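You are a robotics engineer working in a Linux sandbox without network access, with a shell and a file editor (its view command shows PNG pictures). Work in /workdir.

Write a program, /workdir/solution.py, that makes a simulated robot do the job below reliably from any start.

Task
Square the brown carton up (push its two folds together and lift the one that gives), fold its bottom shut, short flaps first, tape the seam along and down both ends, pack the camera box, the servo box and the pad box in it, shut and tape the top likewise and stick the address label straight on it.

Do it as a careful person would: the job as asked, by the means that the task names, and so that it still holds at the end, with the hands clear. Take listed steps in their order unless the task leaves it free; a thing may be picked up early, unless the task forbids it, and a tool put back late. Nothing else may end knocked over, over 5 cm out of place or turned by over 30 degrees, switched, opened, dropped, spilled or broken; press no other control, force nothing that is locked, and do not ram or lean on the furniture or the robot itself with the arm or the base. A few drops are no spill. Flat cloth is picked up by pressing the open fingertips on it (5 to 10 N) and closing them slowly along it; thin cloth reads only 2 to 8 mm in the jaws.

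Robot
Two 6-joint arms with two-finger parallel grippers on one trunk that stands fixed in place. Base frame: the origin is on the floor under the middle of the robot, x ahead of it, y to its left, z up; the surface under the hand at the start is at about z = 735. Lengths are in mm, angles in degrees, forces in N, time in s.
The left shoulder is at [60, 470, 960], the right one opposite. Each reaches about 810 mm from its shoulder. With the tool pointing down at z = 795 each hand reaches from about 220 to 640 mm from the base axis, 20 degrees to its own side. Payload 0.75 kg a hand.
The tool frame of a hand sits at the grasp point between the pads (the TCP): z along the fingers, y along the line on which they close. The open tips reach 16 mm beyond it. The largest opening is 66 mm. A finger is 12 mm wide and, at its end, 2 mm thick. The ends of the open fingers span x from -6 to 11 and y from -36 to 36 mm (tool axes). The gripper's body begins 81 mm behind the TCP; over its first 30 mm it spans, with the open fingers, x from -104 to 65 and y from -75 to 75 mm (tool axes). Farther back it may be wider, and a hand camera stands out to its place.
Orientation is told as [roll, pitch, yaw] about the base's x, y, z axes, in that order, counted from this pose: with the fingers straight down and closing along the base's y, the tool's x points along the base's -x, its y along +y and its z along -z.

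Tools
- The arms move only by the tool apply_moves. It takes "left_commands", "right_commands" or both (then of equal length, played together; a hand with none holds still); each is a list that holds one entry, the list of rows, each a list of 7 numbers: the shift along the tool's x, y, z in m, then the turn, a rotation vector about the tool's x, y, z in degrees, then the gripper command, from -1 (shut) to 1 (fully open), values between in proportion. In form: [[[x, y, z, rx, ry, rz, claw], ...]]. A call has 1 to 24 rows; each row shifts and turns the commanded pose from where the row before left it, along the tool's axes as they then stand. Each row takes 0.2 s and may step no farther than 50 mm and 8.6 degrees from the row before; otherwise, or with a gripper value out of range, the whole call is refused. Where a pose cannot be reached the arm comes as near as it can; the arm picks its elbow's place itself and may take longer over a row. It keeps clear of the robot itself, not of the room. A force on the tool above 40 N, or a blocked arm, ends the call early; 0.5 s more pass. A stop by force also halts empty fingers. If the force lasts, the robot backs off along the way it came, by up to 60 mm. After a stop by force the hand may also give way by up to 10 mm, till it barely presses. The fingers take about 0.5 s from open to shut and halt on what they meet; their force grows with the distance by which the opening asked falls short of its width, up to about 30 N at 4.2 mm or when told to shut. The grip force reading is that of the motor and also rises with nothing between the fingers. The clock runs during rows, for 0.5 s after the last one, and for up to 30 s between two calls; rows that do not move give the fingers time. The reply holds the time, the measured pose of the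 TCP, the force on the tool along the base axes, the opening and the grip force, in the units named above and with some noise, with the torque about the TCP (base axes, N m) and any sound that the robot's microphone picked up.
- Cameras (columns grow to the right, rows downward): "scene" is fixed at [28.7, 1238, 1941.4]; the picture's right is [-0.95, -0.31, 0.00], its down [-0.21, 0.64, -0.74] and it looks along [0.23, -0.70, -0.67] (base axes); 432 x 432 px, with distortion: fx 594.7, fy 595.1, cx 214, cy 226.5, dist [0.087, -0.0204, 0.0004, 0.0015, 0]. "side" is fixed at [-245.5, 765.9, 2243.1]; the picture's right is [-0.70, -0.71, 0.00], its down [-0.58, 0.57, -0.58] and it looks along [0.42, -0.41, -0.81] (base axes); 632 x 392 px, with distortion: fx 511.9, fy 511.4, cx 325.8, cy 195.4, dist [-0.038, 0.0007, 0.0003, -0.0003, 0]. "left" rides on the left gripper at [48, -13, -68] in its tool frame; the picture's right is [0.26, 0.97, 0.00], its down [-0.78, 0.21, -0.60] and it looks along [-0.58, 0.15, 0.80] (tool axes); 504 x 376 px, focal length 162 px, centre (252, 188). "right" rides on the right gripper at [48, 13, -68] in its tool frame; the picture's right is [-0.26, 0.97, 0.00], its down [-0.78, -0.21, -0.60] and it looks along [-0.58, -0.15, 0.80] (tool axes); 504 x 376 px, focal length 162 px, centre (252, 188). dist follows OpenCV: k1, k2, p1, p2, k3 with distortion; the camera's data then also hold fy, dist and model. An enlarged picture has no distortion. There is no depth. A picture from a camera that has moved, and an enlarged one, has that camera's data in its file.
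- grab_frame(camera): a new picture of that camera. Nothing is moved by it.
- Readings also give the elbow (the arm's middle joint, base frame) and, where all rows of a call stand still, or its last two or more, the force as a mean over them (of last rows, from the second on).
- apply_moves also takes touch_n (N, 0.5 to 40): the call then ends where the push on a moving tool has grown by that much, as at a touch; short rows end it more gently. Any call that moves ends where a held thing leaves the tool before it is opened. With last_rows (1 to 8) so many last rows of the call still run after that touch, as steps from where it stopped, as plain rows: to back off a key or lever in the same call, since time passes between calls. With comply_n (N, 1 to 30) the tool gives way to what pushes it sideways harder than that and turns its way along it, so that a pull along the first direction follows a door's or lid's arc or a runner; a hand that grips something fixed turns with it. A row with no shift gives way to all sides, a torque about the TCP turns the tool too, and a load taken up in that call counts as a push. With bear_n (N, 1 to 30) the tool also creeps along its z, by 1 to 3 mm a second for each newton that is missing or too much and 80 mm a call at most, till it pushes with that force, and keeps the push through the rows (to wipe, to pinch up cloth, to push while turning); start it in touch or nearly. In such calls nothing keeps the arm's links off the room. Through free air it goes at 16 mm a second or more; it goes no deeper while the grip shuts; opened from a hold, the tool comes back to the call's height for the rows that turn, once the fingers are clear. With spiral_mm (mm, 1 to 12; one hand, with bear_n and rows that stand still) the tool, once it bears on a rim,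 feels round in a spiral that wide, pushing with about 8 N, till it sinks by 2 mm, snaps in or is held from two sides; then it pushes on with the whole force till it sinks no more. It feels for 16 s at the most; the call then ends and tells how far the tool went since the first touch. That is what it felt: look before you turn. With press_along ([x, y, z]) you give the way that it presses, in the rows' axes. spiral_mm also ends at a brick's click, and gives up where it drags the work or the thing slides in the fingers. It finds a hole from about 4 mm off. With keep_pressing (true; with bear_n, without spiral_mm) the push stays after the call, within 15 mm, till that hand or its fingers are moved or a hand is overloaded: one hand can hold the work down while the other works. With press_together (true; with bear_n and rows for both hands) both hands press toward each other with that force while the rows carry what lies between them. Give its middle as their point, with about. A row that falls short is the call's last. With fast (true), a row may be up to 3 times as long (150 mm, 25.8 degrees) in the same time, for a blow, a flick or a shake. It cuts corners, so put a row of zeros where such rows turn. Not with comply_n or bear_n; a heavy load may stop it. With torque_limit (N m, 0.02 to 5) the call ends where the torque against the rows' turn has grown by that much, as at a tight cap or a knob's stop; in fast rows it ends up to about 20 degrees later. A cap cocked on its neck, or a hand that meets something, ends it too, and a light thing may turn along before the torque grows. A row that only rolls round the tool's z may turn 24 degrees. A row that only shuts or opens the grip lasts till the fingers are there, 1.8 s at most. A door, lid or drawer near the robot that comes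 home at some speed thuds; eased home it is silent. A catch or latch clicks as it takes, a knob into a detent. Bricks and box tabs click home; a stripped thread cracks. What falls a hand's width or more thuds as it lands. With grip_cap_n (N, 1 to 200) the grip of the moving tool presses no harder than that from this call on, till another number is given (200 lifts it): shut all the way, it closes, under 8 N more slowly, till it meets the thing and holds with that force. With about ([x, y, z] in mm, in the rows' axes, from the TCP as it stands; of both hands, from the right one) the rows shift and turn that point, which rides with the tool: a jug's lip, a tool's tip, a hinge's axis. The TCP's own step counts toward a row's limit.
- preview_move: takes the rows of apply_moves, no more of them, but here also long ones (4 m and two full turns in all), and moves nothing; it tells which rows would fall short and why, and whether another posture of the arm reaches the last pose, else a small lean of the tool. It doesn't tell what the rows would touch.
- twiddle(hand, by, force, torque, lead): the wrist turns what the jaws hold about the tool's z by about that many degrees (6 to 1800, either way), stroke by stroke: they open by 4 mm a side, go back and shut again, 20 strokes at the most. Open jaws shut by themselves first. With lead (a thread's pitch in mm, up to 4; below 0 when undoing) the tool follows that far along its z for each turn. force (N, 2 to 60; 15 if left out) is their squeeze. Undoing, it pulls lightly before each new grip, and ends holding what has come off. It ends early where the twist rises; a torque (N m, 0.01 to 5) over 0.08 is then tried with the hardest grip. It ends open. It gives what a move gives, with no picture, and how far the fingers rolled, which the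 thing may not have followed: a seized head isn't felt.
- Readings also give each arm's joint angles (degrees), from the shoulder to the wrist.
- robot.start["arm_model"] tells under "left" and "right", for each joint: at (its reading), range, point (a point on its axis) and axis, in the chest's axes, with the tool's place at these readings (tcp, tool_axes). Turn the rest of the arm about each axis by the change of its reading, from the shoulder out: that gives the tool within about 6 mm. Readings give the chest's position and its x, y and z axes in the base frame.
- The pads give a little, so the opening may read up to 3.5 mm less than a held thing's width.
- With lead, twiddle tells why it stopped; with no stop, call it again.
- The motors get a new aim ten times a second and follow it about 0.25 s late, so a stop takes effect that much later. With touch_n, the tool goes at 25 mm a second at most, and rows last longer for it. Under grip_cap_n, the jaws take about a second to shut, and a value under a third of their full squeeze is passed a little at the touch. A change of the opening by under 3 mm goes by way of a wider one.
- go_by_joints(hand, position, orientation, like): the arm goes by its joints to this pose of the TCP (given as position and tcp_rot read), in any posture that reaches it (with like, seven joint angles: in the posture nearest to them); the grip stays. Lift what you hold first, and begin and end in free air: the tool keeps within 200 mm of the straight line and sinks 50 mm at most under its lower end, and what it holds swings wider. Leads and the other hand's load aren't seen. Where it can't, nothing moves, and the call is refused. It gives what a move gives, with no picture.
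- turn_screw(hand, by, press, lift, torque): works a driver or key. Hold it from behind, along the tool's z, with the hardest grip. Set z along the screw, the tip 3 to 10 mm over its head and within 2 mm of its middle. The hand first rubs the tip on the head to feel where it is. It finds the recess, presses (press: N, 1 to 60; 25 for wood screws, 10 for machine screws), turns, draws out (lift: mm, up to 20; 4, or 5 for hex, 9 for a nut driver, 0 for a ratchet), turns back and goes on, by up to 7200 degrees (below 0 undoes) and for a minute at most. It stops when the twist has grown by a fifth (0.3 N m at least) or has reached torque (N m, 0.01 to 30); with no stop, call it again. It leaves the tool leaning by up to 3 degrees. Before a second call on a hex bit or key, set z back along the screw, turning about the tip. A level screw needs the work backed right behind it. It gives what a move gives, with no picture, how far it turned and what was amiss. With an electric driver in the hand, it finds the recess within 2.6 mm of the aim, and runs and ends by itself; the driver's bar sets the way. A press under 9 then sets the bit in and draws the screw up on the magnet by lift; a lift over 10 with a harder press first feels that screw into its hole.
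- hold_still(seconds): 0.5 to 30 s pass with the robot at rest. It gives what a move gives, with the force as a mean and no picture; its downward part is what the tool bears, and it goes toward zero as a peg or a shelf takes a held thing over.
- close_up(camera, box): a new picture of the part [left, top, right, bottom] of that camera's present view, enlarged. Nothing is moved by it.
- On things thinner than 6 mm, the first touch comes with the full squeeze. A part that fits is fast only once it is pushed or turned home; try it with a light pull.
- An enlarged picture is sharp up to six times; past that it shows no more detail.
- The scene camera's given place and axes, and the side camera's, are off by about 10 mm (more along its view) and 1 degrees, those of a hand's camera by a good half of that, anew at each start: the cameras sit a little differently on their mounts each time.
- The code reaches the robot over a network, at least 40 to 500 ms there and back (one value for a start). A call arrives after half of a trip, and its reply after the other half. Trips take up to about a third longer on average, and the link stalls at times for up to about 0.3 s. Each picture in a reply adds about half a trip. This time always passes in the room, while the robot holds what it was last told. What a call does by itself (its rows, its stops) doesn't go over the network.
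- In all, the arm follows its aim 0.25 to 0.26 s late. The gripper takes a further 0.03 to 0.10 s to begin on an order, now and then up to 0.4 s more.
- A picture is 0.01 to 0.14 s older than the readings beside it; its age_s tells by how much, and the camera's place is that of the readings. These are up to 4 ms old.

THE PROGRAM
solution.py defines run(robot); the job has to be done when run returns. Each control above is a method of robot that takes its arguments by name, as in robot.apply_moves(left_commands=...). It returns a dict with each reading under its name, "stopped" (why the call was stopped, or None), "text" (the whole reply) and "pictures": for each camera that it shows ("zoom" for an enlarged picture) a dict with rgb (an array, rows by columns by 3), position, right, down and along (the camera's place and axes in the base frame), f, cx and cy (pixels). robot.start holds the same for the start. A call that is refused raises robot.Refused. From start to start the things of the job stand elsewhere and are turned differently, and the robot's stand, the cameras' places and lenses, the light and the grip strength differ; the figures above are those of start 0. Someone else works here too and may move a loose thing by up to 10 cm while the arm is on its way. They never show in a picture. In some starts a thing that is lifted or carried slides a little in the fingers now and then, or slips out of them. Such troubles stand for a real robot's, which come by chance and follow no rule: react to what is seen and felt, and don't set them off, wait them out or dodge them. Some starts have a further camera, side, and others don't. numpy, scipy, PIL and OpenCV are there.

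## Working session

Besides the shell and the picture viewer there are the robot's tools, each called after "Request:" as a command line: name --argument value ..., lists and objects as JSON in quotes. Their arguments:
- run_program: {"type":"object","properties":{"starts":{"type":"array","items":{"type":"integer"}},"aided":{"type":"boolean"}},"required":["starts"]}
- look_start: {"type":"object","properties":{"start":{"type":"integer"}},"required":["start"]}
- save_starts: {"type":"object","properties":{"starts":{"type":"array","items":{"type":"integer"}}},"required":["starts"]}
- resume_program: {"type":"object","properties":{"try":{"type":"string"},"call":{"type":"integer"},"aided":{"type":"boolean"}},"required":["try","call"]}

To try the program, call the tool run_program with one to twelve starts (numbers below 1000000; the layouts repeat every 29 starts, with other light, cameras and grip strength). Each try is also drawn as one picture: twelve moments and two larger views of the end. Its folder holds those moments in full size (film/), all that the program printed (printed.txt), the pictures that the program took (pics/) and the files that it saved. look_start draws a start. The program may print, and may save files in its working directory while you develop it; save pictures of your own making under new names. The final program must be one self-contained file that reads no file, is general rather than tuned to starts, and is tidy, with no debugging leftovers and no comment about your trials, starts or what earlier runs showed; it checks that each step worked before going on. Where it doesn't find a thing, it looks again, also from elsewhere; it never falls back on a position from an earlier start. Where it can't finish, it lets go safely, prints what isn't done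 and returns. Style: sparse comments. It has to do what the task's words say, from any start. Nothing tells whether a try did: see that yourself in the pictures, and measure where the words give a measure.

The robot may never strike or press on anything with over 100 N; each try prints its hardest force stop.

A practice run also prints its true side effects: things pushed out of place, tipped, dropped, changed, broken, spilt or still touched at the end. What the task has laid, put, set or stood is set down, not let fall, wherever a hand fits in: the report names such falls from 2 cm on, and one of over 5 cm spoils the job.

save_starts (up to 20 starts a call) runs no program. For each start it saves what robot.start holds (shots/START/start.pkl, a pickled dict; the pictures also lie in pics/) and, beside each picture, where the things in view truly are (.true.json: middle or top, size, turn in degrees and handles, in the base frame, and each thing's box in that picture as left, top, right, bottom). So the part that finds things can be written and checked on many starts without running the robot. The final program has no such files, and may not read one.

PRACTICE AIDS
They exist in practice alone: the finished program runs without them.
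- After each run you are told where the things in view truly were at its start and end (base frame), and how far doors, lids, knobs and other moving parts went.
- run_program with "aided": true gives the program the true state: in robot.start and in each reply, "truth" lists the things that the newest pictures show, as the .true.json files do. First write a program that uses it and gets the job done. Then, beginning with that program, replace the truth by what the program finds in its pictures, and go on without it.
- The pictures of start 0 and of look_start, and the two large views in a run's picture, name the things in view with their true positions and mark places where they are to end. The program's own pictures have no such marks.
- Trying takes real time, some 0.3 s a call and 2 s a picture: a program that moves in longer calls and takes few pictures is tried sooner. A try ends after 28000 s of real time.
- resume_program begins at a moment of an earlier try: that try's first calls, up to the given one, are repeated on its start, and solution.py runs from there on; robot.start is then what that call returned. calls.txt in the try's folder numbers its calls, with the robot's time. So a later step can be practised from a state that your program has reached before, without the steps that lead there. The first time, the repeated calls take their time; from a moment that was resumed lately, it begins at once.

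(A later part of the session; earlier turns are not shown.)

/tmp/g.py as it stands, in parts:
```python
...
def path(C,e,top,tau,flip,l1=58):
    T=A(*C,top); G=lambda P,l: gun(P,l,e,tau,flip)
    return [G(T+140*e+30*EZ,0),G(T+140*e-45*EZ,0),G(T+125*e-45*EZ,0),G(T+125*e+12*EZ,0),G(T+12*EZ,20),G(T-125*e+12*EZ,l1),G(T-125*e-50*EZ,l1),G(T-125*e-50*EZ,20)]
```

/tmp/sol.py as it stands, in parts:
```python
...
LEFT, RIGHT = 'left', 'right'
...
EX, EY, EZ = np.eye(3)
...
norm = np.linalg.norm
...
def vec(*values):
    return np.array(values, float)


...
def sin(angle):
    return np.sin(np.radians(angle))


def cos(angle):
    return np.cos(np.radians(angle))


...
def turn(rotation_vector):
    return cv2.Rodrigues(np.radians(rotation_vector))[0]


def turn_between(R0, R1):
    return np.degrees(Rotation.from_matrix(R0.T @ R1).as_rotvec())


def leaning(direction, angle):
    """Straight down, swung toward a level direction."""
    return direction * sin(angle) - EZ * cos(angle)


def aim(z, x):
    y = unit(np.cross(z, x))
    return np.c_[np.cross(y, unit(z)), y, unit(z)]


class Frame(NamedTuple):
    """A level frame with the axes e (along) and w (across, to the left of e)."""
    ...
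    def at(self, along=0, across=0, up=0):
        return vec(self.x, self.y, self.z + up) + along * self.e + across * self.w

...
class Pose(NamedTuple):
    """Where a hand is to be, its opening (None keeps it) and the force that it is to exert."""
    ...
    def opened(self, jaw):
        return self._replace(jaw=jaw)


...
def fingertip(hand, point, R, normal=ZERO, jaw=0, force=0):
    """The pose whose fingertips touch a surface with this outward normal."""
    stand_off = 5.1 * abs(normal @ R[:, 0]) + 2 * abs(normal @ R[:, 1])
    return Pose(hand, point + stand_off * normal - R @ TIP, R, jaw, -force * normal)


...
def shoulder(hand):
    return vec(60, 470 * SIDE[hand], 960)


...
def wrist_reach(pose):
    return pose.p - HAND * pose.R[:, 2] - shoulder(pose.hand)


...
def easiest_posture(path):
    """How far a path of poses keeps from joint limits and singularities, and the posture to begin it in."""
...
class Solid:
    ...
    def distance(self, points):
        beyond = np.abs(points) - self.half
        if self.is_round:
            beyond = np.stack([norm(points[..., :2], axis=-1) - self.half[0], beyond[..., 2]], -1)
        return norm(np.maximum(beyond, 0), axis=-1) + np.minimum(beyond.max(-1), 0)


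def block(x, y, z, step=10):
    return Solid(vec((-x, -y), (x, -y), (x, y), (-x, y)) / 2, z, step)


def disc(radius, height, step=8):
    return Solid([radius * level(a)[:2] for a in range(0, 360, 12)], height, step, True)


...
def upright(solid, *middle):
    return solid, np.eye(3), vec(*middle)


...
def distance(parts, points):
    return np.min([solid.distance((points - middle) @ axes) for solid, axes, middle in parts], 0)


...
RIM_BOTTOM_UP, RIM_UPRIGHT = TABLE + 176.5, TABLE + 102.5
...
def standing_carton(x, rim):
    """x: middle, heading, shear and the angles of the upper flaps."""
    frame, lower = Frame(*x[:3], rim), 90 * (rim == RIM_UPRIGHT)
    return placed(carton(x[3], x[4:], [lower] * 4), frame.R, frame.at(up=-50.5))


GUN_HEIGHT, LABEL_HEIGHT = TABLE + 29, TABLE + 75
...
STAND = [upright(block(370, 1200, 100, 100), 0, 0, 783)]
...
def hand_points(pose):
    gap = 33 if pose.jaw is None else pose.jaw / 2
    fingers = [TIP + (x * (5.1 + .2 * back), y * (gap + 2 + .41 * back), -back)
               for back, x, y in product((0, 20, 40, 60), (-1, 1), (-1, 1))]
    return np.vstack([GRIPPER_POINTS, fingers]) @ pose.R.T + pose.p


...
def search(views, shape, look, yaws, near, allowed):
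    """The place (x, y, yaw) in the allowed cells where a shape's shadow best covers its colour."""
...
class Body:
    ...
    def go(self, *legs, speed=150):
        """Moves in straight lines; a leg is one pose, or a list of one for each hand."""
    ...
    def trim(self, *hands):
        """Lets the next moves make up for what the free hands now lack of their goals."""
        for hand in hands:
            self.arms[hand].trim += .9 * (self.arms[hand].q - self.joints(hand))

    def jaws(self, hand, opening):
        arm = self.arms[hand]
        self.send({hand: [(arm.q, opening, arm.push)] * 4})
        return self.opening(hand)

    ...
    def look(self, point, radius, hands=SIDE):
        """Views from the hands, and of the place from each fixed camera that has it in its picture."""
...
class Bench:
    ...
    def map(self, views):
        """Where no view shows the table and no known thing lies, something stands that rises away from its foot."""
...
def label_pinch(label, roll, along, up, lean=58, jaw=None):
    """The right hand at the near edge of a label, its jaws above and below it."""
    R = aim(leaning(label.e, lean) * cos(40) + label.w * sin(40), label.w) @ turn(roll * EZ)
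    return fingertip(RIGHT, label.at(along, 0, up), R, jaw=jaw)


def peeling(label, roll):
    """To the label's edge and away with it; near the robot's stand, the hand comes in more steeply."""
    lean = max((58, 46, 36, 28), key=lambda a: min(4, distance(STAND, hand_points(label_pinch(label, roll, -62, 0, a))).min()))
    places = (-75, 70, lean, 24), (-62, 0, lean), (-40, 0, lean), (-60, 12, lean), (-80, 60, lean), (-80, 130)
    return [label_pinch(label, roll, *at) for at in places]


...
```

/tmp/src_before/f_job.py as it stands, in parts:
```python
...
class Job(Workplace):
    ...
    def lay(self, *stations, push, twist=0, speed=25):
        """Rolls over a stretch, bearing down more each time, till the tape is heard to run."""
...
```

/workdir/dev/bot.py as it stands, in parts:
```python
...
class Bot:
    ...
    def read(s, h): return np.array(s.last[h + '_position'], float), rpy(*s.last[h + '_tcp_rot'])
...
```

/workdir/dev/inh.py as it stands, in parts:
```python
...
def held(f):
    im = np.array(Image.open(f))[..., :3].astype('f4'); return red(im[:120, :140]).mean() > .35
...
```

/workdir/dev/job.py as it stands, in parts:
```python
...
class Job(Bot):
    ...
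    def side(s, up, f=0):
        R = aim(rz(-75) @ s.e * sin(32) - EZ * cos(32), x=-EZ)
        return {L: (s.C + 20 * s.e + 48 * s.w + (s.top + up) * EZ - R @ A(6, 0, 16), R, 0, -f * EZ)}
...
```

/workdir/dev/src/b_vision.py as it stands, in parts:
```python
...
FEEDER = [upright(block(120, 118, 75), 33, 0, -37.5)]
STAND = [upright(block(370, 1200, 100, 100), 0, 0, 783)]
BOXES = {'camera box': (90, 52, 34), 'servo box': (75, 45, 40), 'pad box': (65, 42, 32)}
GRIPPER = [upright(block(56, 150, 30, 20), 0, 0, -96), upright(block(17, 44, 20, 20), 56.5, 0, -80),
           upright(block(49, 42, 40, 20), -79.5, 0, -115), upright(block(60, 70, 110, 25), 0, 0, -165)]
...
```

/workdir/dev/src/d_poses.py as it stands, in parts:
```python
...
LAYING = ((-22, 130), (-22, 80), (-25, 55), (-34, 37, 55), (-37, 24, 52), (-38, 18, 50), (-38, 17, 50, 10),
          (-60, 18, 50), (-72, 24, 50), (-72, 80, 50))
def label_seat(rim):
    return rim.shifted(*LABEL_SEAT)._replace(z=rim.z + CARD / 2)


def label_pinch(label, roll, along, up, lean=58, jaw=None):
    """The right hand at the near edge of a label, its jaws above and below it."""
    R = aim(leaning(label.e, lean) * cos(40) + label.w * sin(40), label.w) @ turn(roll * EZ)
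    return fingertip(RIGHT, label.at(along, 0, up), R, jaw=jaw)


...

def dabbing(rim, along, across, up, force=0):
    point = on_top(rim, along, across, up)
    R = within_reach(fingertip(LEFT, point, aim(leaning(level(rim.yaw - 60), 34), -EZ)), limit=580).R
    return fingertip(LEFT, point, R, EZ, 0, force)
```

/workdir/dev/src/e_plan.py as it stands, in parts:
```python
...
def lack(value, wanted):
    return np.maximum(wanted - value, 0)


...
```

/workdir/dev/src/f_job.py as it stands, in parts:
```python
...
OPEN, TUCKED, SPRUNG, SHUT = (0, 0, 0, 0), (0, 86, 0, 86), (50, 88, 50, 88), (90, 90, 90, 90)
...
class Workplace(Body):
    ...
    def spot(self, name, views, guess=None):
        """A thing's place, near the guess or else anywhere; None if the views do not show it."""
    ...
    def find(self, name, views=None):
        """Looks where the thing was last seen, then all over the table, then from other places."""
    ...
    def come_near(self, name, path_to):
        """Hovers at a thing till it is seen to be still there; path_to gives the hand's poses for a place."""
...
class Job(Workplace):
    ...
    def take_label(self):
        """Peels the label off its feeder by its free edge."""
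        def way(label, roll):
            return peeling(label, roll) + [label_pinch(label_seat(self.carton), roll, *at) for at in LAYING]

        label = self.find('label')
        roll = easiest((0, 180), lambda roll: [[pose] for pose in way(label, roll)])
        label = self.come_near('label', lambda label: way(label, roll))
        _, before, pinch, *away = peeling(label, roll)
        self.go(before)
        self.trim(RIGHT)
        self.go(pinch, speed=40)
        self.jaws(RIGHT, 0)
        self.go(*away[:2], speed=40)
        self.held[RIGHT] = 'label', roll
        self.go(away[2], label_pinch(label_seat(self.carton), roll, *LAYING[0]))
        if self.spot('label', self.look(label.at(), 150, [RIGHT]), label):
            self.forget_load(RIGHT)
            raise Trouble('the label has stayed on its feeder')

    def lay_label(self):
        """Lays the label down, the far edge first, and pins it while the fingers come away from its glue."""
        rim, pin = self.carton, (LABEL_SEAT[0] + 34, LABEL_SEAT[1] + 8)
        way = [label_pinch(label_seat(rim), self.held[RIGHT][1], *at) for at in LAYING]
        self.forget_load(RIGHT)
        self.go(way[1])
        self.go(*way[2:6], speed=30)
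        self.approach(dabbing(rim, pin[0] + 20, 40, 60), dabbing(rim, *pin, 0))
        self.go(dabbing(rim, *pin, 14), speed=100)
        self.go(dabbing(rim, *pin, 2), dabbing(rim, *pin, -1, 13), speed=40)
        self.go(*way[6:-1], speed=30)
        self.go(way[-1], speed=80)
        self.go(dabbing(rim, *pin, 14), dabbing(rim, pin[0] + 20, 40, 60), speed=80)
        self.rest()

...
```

Request:
run_program --starts '[0]' --aided true

```text
start 0: the program ran to its end; ended at 298 s after 146 calls; force stops 0; side effects: none; picture: runs/104_start0/film.png
truly, at the start (base frame, mm): brown carton middle [361.0, 96.0, 737.0], turned -94.0 degrees; camera box middle [613.0, 236.0, 752.0], turned 89.0 degrees; brown carton inside top [317.0, 99.0, 813.0], turned -94.0 degrees; servo box middle [523.0, 282.0, 755.0], turned -104.0 degrees; pad box middle [439.0, 391.0, 751.0], turned 6.0 degrees; address label middle [498.0, -450.0, 810.0], turned -100.0 degrees; ball of twine middle [435.0, 520.0, 770.0], turned -90.0 degrees; brown carton back bottom flap middle [261.0, -47.0, 746.0], turned to 0.0 degrees (shut 90.0, open 0.0); brown carton back wall middle [350.0, -54.0, 746.0], turned to 178.0 degrees (shut 90.0, open 0.0); brown carton left wall middle [364.0, 131.0, 743.0], turned to 2.0 degrees (shut 90.0, open 0.0); brown carton left top flap middle [449.0, 124.0, 743.0], turned to 0.0 degrees (shut 90.0, open 0.0); brown carton back top flap middle [438.0, -61.0, 746.0], turned to 0.0 degrees (shut 90.0, open 0.0); brown carton front bottom flap middle [273.0, 103.0, 737.0], turned to 0.0 degrees (shut 90.0, open 0.0); brown carton left bottom flap middle [279.0, 137.0, 743.0], turned to 0.0 degrees (shut 90.0, open 0.0); brown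 carton front top flap middle [450.0, 89.0, 737.0], turned to 0.0 degrees (shut 90.0, open 0.0); red tape gun middle [433.0, -275.0, 764.0], turned -5.0 degrees
truly, at the end (base frame, mm): brown carton middle [361.0, 96.0, 737.0], turned -94.0 degrees; camera box middle [613.0, 236.0, 752.0], turned 89.0 degrees; brown carton inside top [317.0, 99.0, 813.0], turned -94.0 degrees; servo box middle [523.0, 282.0, 755.0], turned -104.0 degrees; pad box middle [439.0, 391.0, 751.0], turned 6.0 degrees; address label middle [498.0, -450.0, 810.0], turned -100.0 degrees; label feeder middle [531.0, -456.0, 772.0], turned -100.0 degrees; ball of twine middle [435.0, 520.0, 770.0], turned -90.0 degrees; red tape gun middle [433.0, -275.0, 764.0], turned -5.0 degrees; brown carton left wall middle [364.0, 131.0, 743.0], turned to 2.0 degrees (shut 90.0, open 0.0); brown carton left top flap middle [449.0, 124.0, 743.0], turned to 0.0 degrees (shut 90.0, open 0.0); brown carton left bottom flap middle [279.0, 137.0, 743.0], turned to 0.0 degrees (shut 90.0, open 0.0); brown carton front top flap middle [450.0, 89.0, 737.0], turned to 0.0 degrees (shut 90.0, open 0.0); brown carton front bottom flap middle [273.0, 103.0, 737.0], turned to 0.0 degrees (shut 90.0, open 0.0)
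truly, parts that move: brown carton back bottom flap turns from 90 (shut) to 0 (open) degrees: 0 at the start, 0 to 0 on the way, 0 at the end; brown carton back wall turns from 90 (shut) to 0 (open) degrees: 178 at the start, 178 to 178 on the way, 178 at the end; brown carton left wall turns from 90 (shut) to 0 (open) degrees: 2 at the start, 2 to 2 on the way, 2 at the end; brown carton left top flap turns from 90 (shut) to 0 (open) degrees: 0 at the start, 0 to 0 on the way, 0 at the end; brown carton back top flap turns from 90 (shut) to 0 (open) degrees: 0 at the start, 0 to 0 on the way, 0 at the end; brown carton front bottom flap turns from 90 (shut) to 0 (open) degrees: 0 at the start, 0 to 0 on the way, 0 at the end; brown carton left bottom flap turns from 90 (shut) to 0 (open) degrees: 0 at the start, 0 to 0 on the way, 0 at the end; brown carton front top flap turns from 90 (shut) to 0 (open) degrees: 0 at the start, 0 to 0 on the way, 0 at the end
7.  76. -34.] stand -23.0 right hand would fall short: row 17 (row 17: the arm would meet the robot's body; short by 4.0 mm and 0.0 degrees; another posture of the arm reaches the last pose)
360 -480 0 40 58 180 ease 21 [-57. -10. 156.  67.  77. 147.] stand -26.0 right hand would fall short: row 12, 13, 14, 15, 16, 17, 18 (row 12: the arm would meet the robot's body; short by 7.0 mm and 0.0 degrees; no clear posture reaches the last pose from here; it does with the tool turned by [-16.0, 23.0, 10.0] degrees about the b
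360 -480 0 40 40 0 ease 25 [-49. -14. 148.  56.  73.  -5.] stand -6.0 every row is in reach
360 -480 0 40 40 180 ease 25 [ -48.  -15.  149. -124.  -73.   -5.] stand -9.0 right hand would fall short: row 17, 18 (row 17: the arm would meet the robot's body; short by 4.0 mm and 0.0 degrees; no clear posture reaches the last pose from here; it does with the tool turned by [-13.0, 8.0, -2.0] degrees about the base axes)
360 -480 0 40 25 0 ease 31 [-42. -13. 141.  47.  73.  16.] stand 11.0 every row is in reach
360 -480 0 40 25 180 ease 30 [ -41.  -14.  142. -133.  -74.   17.] stand 11.0 every row is in reach
360 -480 0 60 58 0 ease 30 [-53.   8. 143.  59.  89. -36.] stand 1.0 every row is in reach
360 -480 0 60 58 180 ease 30 [-54.   7. 144.  59.  89. 144.] stand -3.0 right hand would fall short: row 15, 16, 17, 18 (row 15: the arm would meet the robot's body; short by 5.0 mm and 0.0 degrees; no clear posture reaches the last pose from here; it does with the tool turned by [-11.0, 8.0, 7.0] degrees about the base axes)
360 -480 0 60 40 0 ease 35 [-49.   5. 139.  54.  87. -13.] stand 1.0 every row is in reach
360 -480 0 60 40 180 ease 17 [ -50.    4.  140. -126.  -88.  -13.] stand -2.0 every row is in reach
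360 -480 0 60 25 0 ease 38 [-46.   4. 135.  49.  88.   5.] stand 11.0 every row is in reach
360 -480 0 60 25 180 ease 17 [ -46.    3.  136. -131.  -88.    6.] stand 11.0 every row is in reach
360 -480 0 75 58 0 ease 23 [-49.  19. 134.  54.  98. -37.] stand 24.0 every row is in reach
360 -480 0 75 58 180 ease 24 [-49.  18. 134.  54.  99. 143.] stand 8.0 every row is in reach
360 -480 0 75 40 0 ease 26 [-47.  17. 132.  52.  98. -17.] stand 19.0 every row is in reach
360 -480 0 75 40 180 ease 12 [-47.  16. 133.  52.  98. 163.] stand 15.0 every row is in reach
360 -480 0 75 25 0 ease 27 [-46.  17. 130.  50.  98.  -0.] stand 21.0 every row is in reach
360 -480 0 75 25 180 ease 7 [ -46.   16.  131. -130.  -98.   -0.] stand 19.0 every row is in reach
```

```bash
cd /workdir; cat runs/104_start0/printed.txt | sed -E 's/right hand would fall short: row ([0-9]+)[^(]*\(row [0-9]+: ([^;]*);.*/SHORT@\1 \2/; s/every row is in reach/ok/' | cut -c1-150
```

```text
329 -453 9 40 58 0 ease 21 [-59.  -9. 155.  58.  82. -37.] stand -41.0 SHORT@10 the arm would meet the robot's body
329 -453 9 40 58 180 refused
329 -453 9 40 40 0 ease 24 [-50. -15. 149.  50.  78. -10.] stand -20.0 SHORT@14 the arm would meet the robot's body
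329 -453 9 40 40 180 ease 23 [ -50.  -16.  150. -130.  -79.   -9.] stand -19.0 SHORT@10 the arm would meet the robot's body
329 -453 9 40 25 0 ease 29 [-41. -15. 143.  42.  78.  11.] stand -4.0 ok
329 -453 9 40 25 180 ease 26 [ -41.  -16.  144. -138.  -79.   12.] stand -1.0 ok
329 -453 9 60 58 0 ease 30 [-52.   8. 144.  52.  92. -38.] stand -13.0 ok
329 -453 9 60 58 180 ease 30 [-53.   7. 144.  52.  92. 142.] stand -17.0 SHORT@11 the arm would meet the robot's body
329 -453 9 60 40 0 ease 35 [-48.   4. 141.  48.  91. -16.] stand -13.0 ok
329 -453 9 60 40 180 ease 14 [ -48.    3.  141. -132.  -91.  -16.] stand -16.0 SHORT@15 the arm would meet the robot's body
329 -453 9 60 25 0 ease 35 [-44.   3. 137.  44.  91.   1.] stand -3.0 ok
329 -453 9 60 25 180 ease 14 [ -44.    2.  138. -136.  -91.    2.] stand -2.0 ok
329 -453 9 75 58 0 ease 23 [-47.  18. 135.  48. 100. -39.] stand 11.0 ok
329 -453 9 75 58 180 ease 24 [-47.  17. 136.  47. 101. 141.] stand 5.0 ok
329 -453 9 75 40 0 ease 26 [-45.  16. 134.  46. 100. -20.] stand 8.0 ok
329 -453 9 75 40 180 ease 14 [-45.  15. 134.  45. 100. 161.] stand 4.0 ok
329 -453 9 75 25 0 ease 26 [-43.  16. 132.  44. 100.  -4.] stand 8.0 ok
329 -453 9 75 25 180 ease 5 [ -43.   15.  133. -136. -100.   -3.] stand 6.0 ok
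329 -453 -20 40 58 0 ease -2
329 -453 -20 40 58 180 ease -3
329 -453 -20 40 40 0 ease 3 [-42. -44. 167.  64.  61.  17.] stand -36.0 SHORT@4 the arm would meet the robot's body
329 -453 -20 40 40 180 ease 3 [ -40.  -46.  167. -116.  -60.   20.] stand -36.0 SHORT@5 the arm would meet the robot's body
329 -453 -20 40 25 0 ease 10 [-36. -38. 159.  53.  62.  37.] stand -20.0 SHORT@9 the arm would meet the robot's body
329 -453 -20 40 25 180 ease 9 [ -34.  -39.  159. -127.  -61.   39.] stand -17.0 SHORT@10 the arm would meet the robot's body
329 -453 -20 60 58 0 refused
329 -453 -20 60 58 180 refused
329 -453 -20 60 40 0 ease 14 [-54. -14. 162.  66.  78. -12.] stand -39.0 SHORT@2 the arm would meet the robot's body
329 -453 -20 60 40 180 ease 13 [ -54.  -16.  163. -114.  -79.  -11.] stand -39.0 SHORT@3 the arm would meet the robot's body
329 -453 -20 60 25 0 ease 18 [-50. -15. 158.  61.  78.   8.] stand -36.0 SHORT@6 the arm would meet the robot's body
329 -453 -20 60 25 180 ease 17 [ -49.  -16.  158. -119.  -78.    9.] stand -33.0 SHORT@5 the arm would meet the robot's body
329 -453 -20 75 58 0 ease 20 [-56.   8. 158.  66.  88. -46.] stand -32.0 SHORT@1 the arm would meet the robot's body
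329 -453 -20 75 58 180 refused
329 -453 -20 75 40 0 ease 22 [-54.   5. 156.  64.  87. -24.] stand -42.0 SHORT@2 the arm would meet the robot's body
329 -453 -20 75 40 180 ease 18 [-54.   3. 157.  63.  87. 157.] stand -41.0 SHORT@2 the arm would meet the robot's body
329 -453 -20 75 25 0 ease 24 [-52.   3. 154.  62.  87.  -6.] stand -32.0 SHORT@5 the arm would meet the robot's body
329 -453 -20 75 25 180 ease 18 [ -52.    2.  155. -119.  -87.   -5.] stand -34.0 SHORT@4 the arm would meet the robot's body
329 -400 9 40 58 0 ease 13 [-47. -17. 163.  67.  76. -33.] stand -41.0 SHORT@4 the arm would meet the robot's body
329 -400 9 40 58 180 refused
329 -400 9 40 40 0 ease 17 [-37. -23. 156.  57.  72.  -3.] stand -20.0 SHORT@9 the arm would meet the robot's body
329 -400 9 40 40 180 ease 16 [ -37.  -25.  156. -123.  -72.   -2.] stand -19.0 SHORT@8 the arm would meet the robot's body
329 -400 9 40 25 0 ease 22 [-29. -21. 149.  48.  72.  19.] stand -4.0 ok
329 -400 9 40 25 180 ease 22 [ -28.  -23.  149. -132.  -72.   20.] stand -1.0 SHORT@16 the arm would meet the robot's body
329 -400 9 60 58 0 ease 26 [-43.   3. 152.  60.  87. -39.] stand -13.0 ok
329 -400 9 60 58 180 ease 25 [-44.   2. 152.  60.  87. 142.] stand -17.0 SHORT@10 the arm would meet the robot's body
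329 -400 9 60 40 0 ease 29 [-39.  -1. 148.  55.  85. -15.] stand -13.0 ok
329 -400 9 60 40 180 ease 19 [ -39.   -3.  148. -125.  -86.  -14.] stand -16.0 SHORT@15 the arm would meet the robot's body
329 -400 9 60 25 0 ease 32 [-35.  -2. 144.  51.  85.   4.] stand -3.0 ok
329 -400 9 60 25 180 ease 19 [ -34.   -3.  144. -129.  -86.    5.] stand -2.0 ok
329 -400 9 75 58 0 ease 23 [-38.  15. 143.  55.  95. -40.] stand 11.0 ok
329 -400 9 75 58 180 ease 24 [-39.  14. 144.  55.  95. 140.] stand 3.0 SHORT@13 the arm would meet the robot's body
329 -400 9 75 40 0 ease 26 [-36.  13. 141.  53.  94. -20.] stand 8.0 ok
329 -400 9 75 40 180 ease 14 [-37.  11. 142.  53.  95. 161.] stand 4.0 ok
329 -400 9 75 25 0 ease 28 [-34.  12. 139.  51.  94.  -3.] stand 8.0 ok
329 -400 9 75 25 180 ease 10 [ -35.   11.  140. -129.  -95.   -2.] stand 6.0 ok
360 -480 0 40 58 0 ease 21 [-57.  -9. 155.  67.  76. -34.] stand -23.0 SHORT@17 the arm would meet the robot's body
360 -480 0 40 58 180 ease 21 [-57. -10. 156.  67.  77. 147.] stand -26.0 SHORT@12 the arm would meet the robot's body
360 -480 0 40 40 0 ease 25 [-49. -14. 148.  56.  73.  -5.] stand -6.0 ok
360 -480 0 40 40 180 ease 25 [ -48.  -15.  149. -124.  -73.   -5.] stand -9.0 SHORT@17 the arm would meet the robot's body
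360 -480 0 40 25 0 ease 31 [-42. -13. 141.  47.  73.  16.] stand 11.0 ok
360 -480 0 40 25 180 ease 30 [ -41.  -14.  142. -133.  -74.   17.] stand 11.0 ok
360 -480 0 60 58 0 ease 30 [-53.   8. 143.  59.  89. -36.] stand 1.0 ok
360 -480 0 60 58 180 ease 30 [-54.   7. 144.  59.  89. 144.] stand -3.0 SHORT@15 the arm would meet the robot's body
360 -480 0 60 40 0 ease 35 [-49.   5. 139.  54.  87. -13.] stand 1.0 ok
360 -480 0 60 40 180 ease 17 [ -50.    4.  140. -126.  -88.  -13.] stand -2.0 ok
360 -480 0 60 25 0 ease 38 [-46.   4. 135.  49.  88.   5.] stand 11.0 ok
360 -480 0 60 25 180 ease 17 [ -46.    3.  136. -131.  -88.    6.] stand 11.0 ok
360 -480 0 75 58 0 ease 23 [-49.  19. 134.  54.  98. -37.] stand 24.0 ok
360 -480 0 75 58 180 ease 24 [-49.  18. 134.  54.  99. 143.] stand 8.0 ok
360 -480 0 75 40 0 ease 26 [-47.  17. 132.  52.  98. -17.] stand 19.0 ok
360 -480 0 75 40 180 ease 12 [-47.  16. 133.  52.  98. 163.] stand 15.0 ok
360 -480 0 75 25 0 ease 27 [-46.  17. 130.  50.  98.  -0.] stand 21.0 ok
360 -480 0 75 25 180 ease 7 [ -46.   16.  131. -130.  -98.   -0.] stand 19.0 ok
```

```bash
cd /workdir; cat > /tmp/fb.py <<'E'
import sys,re; sys.path.insert(0,'/workdir/dev')
from pl import *
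def pinch(label, roll, tilt, along, up, lean):
    R = aim(leaning(label.e, lean) * cos(tilt) + label.w * sin(tilt), label.w) @ turn(roll * EZ)
    return fingertip(RIGHT, label.at(along, 0, up), R, jaw=24)
for l in open('/workdir/runs/104_start0/printed.txt'):
    w=l.split()
    if 'stand' not in w: continue
    x,y,yaw,tilt,lean,roll=map(int,w[:6]); m=re.search(r'short: row (\d+)',l); row=int(m[1]) if m else 18.5
    p=pinch(Frame(x,y,yaw,LABEL_HEIGHT),roll,tilt,-62,120-7.5*(row-.5),lean); P=hand_points(p)
    r=norm((P-shoulder(RIGHT))[:,:2],axis=1); d=distance(STAND,P); k=d.argmin()
    print(w[:6],'SHORT' if m else 'ok   ',row,'radius %.0f at z %.0f'%(r.min(),P[r.argmin(),2]),'stand %.0f'%d.min(),P[k].round(),((P[k]-p.p)@p.R).round(),'wrist r %.0f'%norm(wrist_reach(p)[:2]))
lab=Frame(329,-453,8.8,LABEL_HEIGHT)
for roll in 0,180:
    print(roll,[(a,distance(STAND, hand_points(label_pinch(lab, roll, -62, 0, a))).min().round()) for a in (58,46,36,28)], peeling(lab,roll)[0].p, peeling(lab,roll)[1].p)
E
python3 /tmp/fb.py | sed "s/'//g"
```

```text
[329, -453, 9, 40, 58, 0] SHORT 10 radius 102 at z 904 stand 0 [ 184. -577.  833.] [ -28.  -75. -104.] wrist r 179
[329, -453, 9, 40, 40, 0] SHORT 14 radius 113 at z 850 stand -0 [ 185. -555.  827.] [-19. -75. -81.] wrist r 194
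[329, -453, 9, 40, 40, 180] SHORT 10 radius 83 at z 986 stand 22 [ 187. -558.  855.] [ 28.  75. -81.] wrist r 190
[329, -453, 9, 40, 25, 0] ok    18.5 radius 121 at z 846 stand -4 [ 180. -542.  829.] [  0. -75. -81.] wrist r 215
[329, -453, 9, 40, 25, 180] ok    18.5 radius 117 at z 953 stand -1 [ 178. -538.  832.] [ -0.  75. -81.] wrist r 212
[329, -453, 9, 60, 58, 0] ok    18.5 radius 132 at z 828 stand -13 [ 172. -576.  777.] [  28.  -75. -111.] wrist r 243
[329, -453, 9, 60, 58, 180] SHORT 11 radius 98 at z 912 stand -6 [ 177. -547.  827.] [-28.  75. -81.] wrist r 239
[329, -453, 9, 60, 40, 0] ok    18.5 radius 142 at z 801 stand -13 [ 172. -576.  812.] [  28.  -75. -111.] wrist r 254
[329, -453, 9, 60, 40, 180] SHORT 15 radius 117 at z 921 stand -5 [ 180. -551.  824.] [-19.  75. -81.] wrist r 251
[329, -453, 9, 60, 25, 0] ok    18.5 radius 145 at z 827 stand -3 [ 182. -548.  827.] [ 28. -75. -81.] wrist r 268
[329, -453, 9, 60, 25, 180] ok    18.5 radius 142 at z 831 stand -2 [ 180. -546.  831.] [-28.  75. -81.] wrist r 265
[329, -453, 9, 75, 58, 0] ok    18.5 radius 155 at z 820 stand 11 [ 196. -561.  823.] [ 65. -22. -90.] wrist r 285
[329, -453, 9, 75, 58, 180] ok    18.5 radius 134 at z 847 stand 5 [ 190. -565.  828.] [-67.  21. -95.] wrist r 281
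[329, -453, 9, 75, 40, 0] ok    18.5 radius 162 at z 785 stand 8 [ 193. -592.  791.] [  28.  -75. -111.] wrist r 291
[329, -453, 9, 75, 40, 180] ok    18.5 radius 149 at z 882 stand 4 [ 189. -591.  795.] [ -28.   75. -111.] wrist r 288
[329, -453, 9, 75, 25, 0] ok    18.5 radius 162 at z 808 stand 8 [ 193. -563.  808.] [ 28. -75. -81.] wrist r 298
[329, -453, 9, 75, 25, 180] ok    18.5 radius 160 at z 813 stand 6 [ 191. -562.  813.] [-28.  75. -81.] wrist r 296
[329, -453, -20, 40, 40, 0] SHORT 4 radius 38 at z 1033 stand 64 [ 154. -481.  897.] [-28. -75. -81.] wrist r 86
[329, -453, -20, 40, 40, 180] SHORT 5 radius 34 at z 1028 stand 59 [ 154. -476.  892.] [ 28.  75. -81.] wrist r 83
[329, -453, -20, 40, 25, 0] SHORT 9 radius 73 at z 1031 stand 40 [ 194. -567.  872.] [-104.  -21.  -95.] wrist r 120
[329, -453, -20, 40, 25, 180] SHORT 10 radius 71 at z 1027 stand 45 [ 207. -518.  873.] [ 65.  22. -70.] wrist r 118
[329, -453, -20, 60, 40, 0] SHORT 2 radius 73 at z 936 stand 54 [ 169. -501.  887.] [-28. -75. -81.] wrist r 142
[329, -453, -20, 60, 40, 180] SHORT 3 radius 68 at z 1026 stand 50 [ 168. -497.  883.] [ 28.  75. -81.] wrist r 138
[329, -453, -20, 60, 25, 0] SHORT 6 radius 82 at z 935 stand 32 [ 202. -593.  860.] [-104.  -21. -125.] wrist r 162
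[329, -453, -20, 60, 25, 180] SHORT 5 radius 80 at z 946 stand 55 [ 163. -496.  888.] [ 28.  75. -81.] wrist r 159
[329, -453, -20, 75, 58, 0] SHORT 1 radius 97 at z 893 stand 31 [ 190. -534.  863.] [ -28.  -75. -103.] wrist r 172
[329, -453, -20, 75, 40, 0] SHORT 2 radius 91 at z 915 stand 34 [ 185. -509.  867.] [-28. -75. -81.] wrist r 181
[329, -453, -20, 75, 40, 180] SHORT 2 radius 78 at z 1014 stand 38 [ 182. -506.  871.] [ 28.  75. -81.] wrist r 178
[329, -453, -20, 75, 25, 0] SHORT 5 radius 93 at z 917 stand 28 [ 174. -505.  861.] [-28. -75. -81.] wrist r 191
[329, -453, -20, 75, 25, 180] SHORT 4 radius 91 at z 929 stand 39 [ 172. -503.  872.] [ 28.  75. -81.] wrist r 189
[329, -400, 9, 40, 58, 0] SHORT 4 radius 86 at z 900 stand 38 [ 196. -508.  869.] [-28. -75. -81.] wrist r 137
[329, -400, 9, 40, 40, 0] SHORT 9 radius 91 at z 905 stand 27 [ 190. -509.  860.] [-28. -75. -81.] wrist r 158
[329, -400, 9, 40, 40, 180] SHORT 8 radius 81 at z 1001 stand 37 [ 187. -505.  870.] [ 28.  75. -81.] wrist r 154
[329, -400, 9, 40, 25, 0] ok    18.5 radius 105 at z 866 stand -4 [ 180. -489.  829.] [ -0. -75. -81.] wrist r 185
[329, -400, 9, 40, 25, 180] SHORT 16 radius 102 at z 888 stand 5 [ 189. -505.  835.] [ 28.  75. -81.] wrist r 181
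[329, -400, 9, 60, 58, 0] ok    18.5 radius 117 at z 833 stand -13 [ 172. -523.  777.] [  28.  -75. -111.] wrist r 204
[329, -400, 9, 60, 58, 180] SHORT 10 radius 78 at z 927 stand -1 [ 184. -497.  831.] [-19.  75. -81.] wrist r 200
[329, -400, 9, 60, 40, 0] ok    18.5 radius 120 at z 801 stand -13 [ 172. -523.  812.] [  28.  -75. -111.] wrist r 218
[329, -400, 9, 60, 40, 180] SHORT 15 radius 103 at z 932 stand -5 [ 180. -498.  824.] [-19.  75. -81.] wrist r 214
[329, -400, 9, 60, 25, 0] ok    18.5 radius 125 at z 827 stand -3 [ 182. -495.  827.] [ 28. -75. -81.] wrist r 234
[329, -400, 9, 60, 25, 180] ok    18.5 radius 122 at z 831 stand -2 [ 180. -493.  831.] [-28.  75. -81.] wrist r 231
[329, -400, 9, 75, 58, 0] ok    18.5 radius 139 at z 820 stand 11 [ 196. -508.  823.] [ 65. -22. -90.] wrist r 249
[329, -400, 9, 75, 58, 180] SHORT 13 radius 106 at z 888 stand 9 [ 194. -538.  806.] [ -28.   75. -111.] wrist r 245
[329, -400, 9, 75, 40, 0] ok    18.5 radius 139 at z 785 stand 8 [ 193. -539.  791.] [  28.  -75. -111.] wrist r 256
[329, -400, 9, 75, 40, 180] ok    18.5 radius 126 at z 882 stand 4 [ 189. -538.  795.] [ -28.   75. -111.] wrist r 253
[329, -400, 9, 75, 25, 0] ok    18.5 radius 139 at z 808 stand 8 [ 193. -510.  808.] [ 28. -75. -81.] wrist r 265
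[329, -400, 9, 75, 25, 180] ok    18.5 radius 137 at z 813 stand 6 [ 191. -509.  813.] [-28.  75. -81.] wrist r 262
[360, -480, 0, 40, 58, 0] SHORT 17 radius 125 at z 803 stand -23 [ 162. -542.  803.] [  28.  -75. -111.] wrist r 180
[360, -480, 0, 40, 58, 180] SHORT 12 radius 75 at z 924 stand -3 [ 179. -519.  830.] [-28.  75. -81.] wrist r 176
[360, -480, 0, 40, 40, 0] ok    18.5 radius 129 at z 834 stand -6 [ 179. -528.  821.] [ 28. -75. -88.] wrist r 201
[360, -480, 0, 40, 40, 180] SHORT 17 radius 107 at z 934 stand -3 [ 180. -519.  830.] [-28.  75. -81.] wrist r 197
[360, -480, 0, 40, 25, 0] ok    18.5 radius 141 at z 861 stand 11 [ 195. -578.  839.] [ -19.  -75. -111.] wrist r 226
[360, -480, 0, 40, 25, 180] ok    18.5 radius 138 at z 864 stand 11 [ 196. -581.  837.] [  28.   75. -111.] wrist r 223
[360, -480, 0, 60, 58, 0] ok    18.5 radius 153 at z 833 stand 1 [ 186. -577.  777.] [  28.  -75. -111.] wrist r 248
[360, -480, 0, 60, 58, 180] SHORT 15 radius 115 at z 882 stand -3 [ 182. -575.  805.] [ -28.   75. -111.] wrist r 243
[360, -480, 0, 60, 40, 0] ok    18.5 radius 158 at z 801 stand 1 [ 186. -577.  812.] [  28.  -75. -111.] wrist r 261
[360, -480, 0, 60, 40, 180] ok    18.5 radius 138 at z 895 stand -2 [ 183. -575.  816.] [ -28.   75. -111.] wrist r 257
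[360, -480, 0, 60, 25, 0] ok    18.5 radius 162 at z 827 stand 11 [ 195. -571.  837.] [  28.  -75. -104.] wrist r 277
[360, -480, 0, 60, 25, 180] ok    18.5 radius 159 at z 831 stand 11 [ 195. -579.  837.] [ -19.   75. -111.] wrist r 274
[360, -480, 0, 75, 58, 0] ok    18.5 radius 174 at z 820 stand 24 [ 209. -596.  762.] [  28.  -75. -111.] wrist r 292
[360, -480, 0, 75, 58, 180] ok    18.5 radius 146 at z 847 stand 8 [ 185. -563.  841.] [-92.  21. -95.] wrist r 288
[360, -480, 0, 75, 40, 0] ok    18.5 radius 177 at z 785 stand 19 [ 204. -596.  791.] [  28.  -75. -111.] wrist r 299
[360, -480, 0, 75, 40, 180] ok    18.5 radius 164 at z 882 stand 15 [ 200. -595.  795.] [ -28.   75. -111.] wrist r 296
[360, -480, 0, 75, 25, 0] ok    18.5 radius 178 at z 808 stand 21 [ 206. -596.  815.] [  28.  -75. -111.] wrist r 307
[360, -480, 0, 75, 25, 180] ok    18.5 radius 175 at z 813 stand 19 [ 204. -595.  820.] [ -28.   75. -111.] wrist r 305
0 [(58, np.float64(-30.0)), (46, np.float64(-18.0)), (36, np.float64(-8.0)), (28, np.float64(1.0))] [ 251.81 -477.29  889.4 ] [ 264.66 -475.31  819.4 ]
180 [(58, np.float64(-33.0)), (46, np.float64(-16.0)), (36, np.float64(-6.0)), (28, np.float64(-1.0))] [ 249.73 -473.74  892.24] [ 262.58 -471.75  822.24]
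```

```bash
cd /workdir; cat > /tmp/ed.py <<'E'
import sys; sys.path.insert(0,'dev'); from sub import sub
s=open('dev/src/d_poses.py').read()
a=s.index('def label_pinch'); b=s.index('def dabbing')
s=s[:a]+'''def label_pinch(label, hold, along, up, lean=58, jaw=None):
    """The right hand at a label's near edge, its jaws above and below it; hold is its angle to the label and its roll."""
    aside, roll = hold
    R = aim(leaning(label.e, lean) * cos(aside) + label.w * sin(aside), label.w) @ turn(roll * EZ)
    return fingertip(RIGHT, label.at(along, 0, up), R, jaw=jaw)


def peeling(label, hold, lean):
    places = (-75, 70, lean, 24), (-62, 0, lean), (-40, 0, lean), (-60, 12, lean), (-70, 60, lean), (-50, 130, lean)
    return [label_pinch(label, hold, *at) for at in places]


def laying(rim, hold):
    return [label_pinch(label_seat(rim), hold, *at) for at in LAYING]


'''+s[b:]
open('dev/src/d_poses.py','w').write(s)
sub('b','''STAND = [upright(block(370, 1200, 100, 100), 0, 0, 783)]
''','''STAND = [upright(block(370, 1200, 100, 100), 0, 0, 783)]
RIGHT_BASE = [upright(disc(135, 400), 60, -470, 900)]
''')
open('dev/src/e_plan.py','a').write('''def plan_peel(label, rim):
    """The hold on the label and the hand's lean; near the robot, it comes in more steeply or more from the side."""
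    plans = []
    for aside, roll, lean in product((40, 55, 70), (0, 180), (58, 46, 36, 28)):
        way = peeling(label, (aside, roll), lean)
        room = distance(STAND + RIGHT_BASE, np.vstack([hand_points(pose) for pose in way])).min()
        ease, _ = easiest_posture(way + laying(rim, (aside, roll)))
        plans.append((lack(room, 4) + .3 * lack(ease, 18) + .3 * aside - .02 * lean, (aside, roll), lean))
    return min(plans)[1:]


''')
s=open('dev/src/f_job.py').read()
a=s.index('        def way(label, roll)'); b=s.index("        if self.spot('label', self.look(label.at()")
s=s[:a]+'''        hold, lean = plan_peel(self.find('label'), self.carton)
        label = self.come_near('label', lambda label: peeling(label, hold, lean) + laying(self.carton, hold))
        _, before, pinch, *away = peeling(label, hold, lean)
        self.go(before)
        self.trim(RIGHT)
        self.go(pinch, speed=40)
        self.jaws(RIGHT, 0)
        self.go(*away[:2], speed=40)
        self.held[RIGHT] = 'label', hold
        self.go(away[2], laying(self.carton, hold)[0])
'''+s[b:]
open('dev/src/f_job.py','w').write(s)
sub('f','''        way = [label_pinch(label_seat(rim), self.held[RIGHT][1], *at) for at in LAYING]
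''','''        way = laying(rim, self.held[RIGHT][1])
''')
E
python3 /tmp/ed.py; tail -c 700 dev/src/e_plan.py | head -5; cat > /tmp/t.py <<'E'
import sys; sys.path.insert(0,'/workdir/dev')
from pl import *
rim=Frame(383,-19,-38,RIM_UPRIGHT)
for l in [(498,-450,-10), (415,-287,1), (504,-429,26), (378,-461,19), (503,-335,0), (329,-453,9), (406,-410,3), (452,-326,12), (403,-335,0), (492,-417,-24), (453,-420,-11), (403,-385,0), (386,-457,8), (397,-483,2), (453,-485,0), (407,-371,-20),(360,-450,-20),(329,-453,-20),(329,-400,0),(360,-400,-10),(330,-480,20)]:
    lab=Frame(*l,LABEL_HEIGHT); t=time.time(); hold,lean=plan_peel(lab,rim); way=peeling(lab,hold,lean); lay=laying(rim,hold)
    e,q=easiest_posture(way+lay)
    mid=[Pose(RIGHT,way[-1].p+t*(lay[0].p-way[-1].p),way[-1].R@turn(t*turn_between(way[-1].R,lay[0].R))) for t in np.linspace(0,1,8)]
    print(l,hold,lean,'room %.0f'%distance(STAND+RIGHT_BASE,np.vstack([hand_points(p) for p in way])).min(),'carry %.0f'%distance(STAND+RIGHT_BASE,np.vstack([hand_points(p) for p in mid])).min(),'lay %.0f'%distance(STAND,np.vstack([hand_points(p) for p in lay])).min(),'ease %.0f'%e,q.round(),'%.1fs'%(time.time()-t))
c=standing_carton(vec(*rim[:3],90,*SHUT),rim.z)
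for a in 40,55,70: print(a,[distance(c,hand_points(p.opened(p.jaw or 0))).min().round(1) for p in laying(rim,(a,0))])
E
python3 /tmp/t.py
```

```text
om[-1][1:], 30) + .3 * lack(555, reach[1:])
    return Frame(*goals[cost.argmin()][:2], place.yaw, place.z)


def plan_peel(label, rim):
(498, -450, -10) (40, 0) 58 room 35 carry 24 lay 6 ease 21 [-22.  10. 149. -67. -56. 134.] 0.2s
(415, -287, 1) (40, 0) 36 room 11 carry 35 lay 6 ease 6 [ 12.  -6. 153. 104.  34.  -6.] 0.2s
(504, -429, 26) (40, 180) 58 room 111 carry 43 lay 8 ease 20 [ -30.   24.  119. -113.  -77.  -31.] 0.2s
(378, -461, 19) (40, 0) 58 room 26 carry -38 lay 6 ease 17 [ -50.   13.  142. -121.  -78.  135.] 0.2s
(503, -335, 0) (40, 0) 58 room 46 carry 57 lay 6 ease 20 [ -1.  11. 147. -57. -52. 132.] 0.2s
(329, -453, 9) (70, 0) 58 room 1 carry -34 lay -9 ease 6 [ -51.   25.  139. -134.  -91.  132.] 0.2s
(406, -410, 3) (55, 0) 58 room 27 carry -18 lay -4 ease 20 [ -36.   15.  149. -103.  -75.  133.] 0.2s
(452, -326, 12) (40, 0) 58 room 32 carry 28 lay 6 ease 20 [-10.   9. 150. -77. -59. 135.] 0.2s
(403, -335, 0) (55, 180) 36 room 15 carry 14 lay -3 ease 18 [-12.   3. 153. -93. -61. -14.] 0.2s
(492, -417, -24) (40, 0) 58 room 10 carry 25 lay 6 ease 21 [  4.   6. 157. -21. -49. 119.] 0.2s
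(453, -420, -11) (55, 0) 58 room 23 carry 0 lay -4 ease 22 [-26.  14. 152. -79. -69. 132.] 0.2s
(403, -385, 0) (55, 0) 58 room 12 carry -19 lay -4 ease 19 [-30.  13. 155. -93. -72. 130.] 0.2s
(386, -457, 8) (40, 0) 58 room 10 carry -51 lay 6 ease 16 [ -49.    8.  152. -110.  -72.  133.] 0.2s
(397, -483, 2) (40, 0) 58 room 16 carry -52 lay 6 ease 16 [ -52.    8.  151. -106.  -70.  133.] 0.2s
(453, -485, 0) (40, 0) 58 room 55 carry -14 lay 6 ease 20 [-41.  11. 145. -96. -66. 137.] 0.2s
(407, -371, -20) (70, 180) 28 room -1 carry 0 lay -9 ease 22 [-17.  12. 156. -81. -70. -17.] 0.2s
(360, -450, -20) (70, 0) 58 room -31 carry -61 lay -9 ease 10 [ -51.   21.  159. -103.  -79.  120.] 0.2s
(329, -453, -20) (70, 0) 58 room -60 carry -83 lay -9 ease 6 [ -61.   21.  162. -113.  -78.  117.] 0.2s
(329, -400, 0) (70, 0) 58 room -33 carry -43 lay -9 ease 14 [ -45.   22.  154. -119.  -82.  124.] 0.2s
(360, -400, -10) (70, 0) 58 room -23 carry -42 lay -9 ease 14 [ -39.   21.  158. -102.  -80.  121.] 0.2s
(330, -480, 20) (40, 0) 28 room 16 carry -30 lay 6 ease -1 [-48.   2. 138.  36.  77.  -9.] 0.2s
40 [np.float64(103.8), np.float64(59.4), np.float64(39.8), np.float64(33.5), np.float64(20.4), np.float64(14.4), np.float64(9.5), np.float64(14.4), np.float64(20.4), np.float64(76.4)]
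55 [np.float64(97.7), np.float64(57.6), np.float64(40.2), np.float64(28.9), np.float64(17.0), np.float64(11.8), np.float64(6.9), np.float64(11.8), np.float64(17.8), np.float64(73.8)]
70 [np.float64(89.2), np.float64(57.1), np.float64(38.9), np.float64(22.7), np.float64(10.3), np.float64(4.8), np.float64(-0.0), np.float64(4.8), np.float64(10.8), np.float64(62.9)]
```

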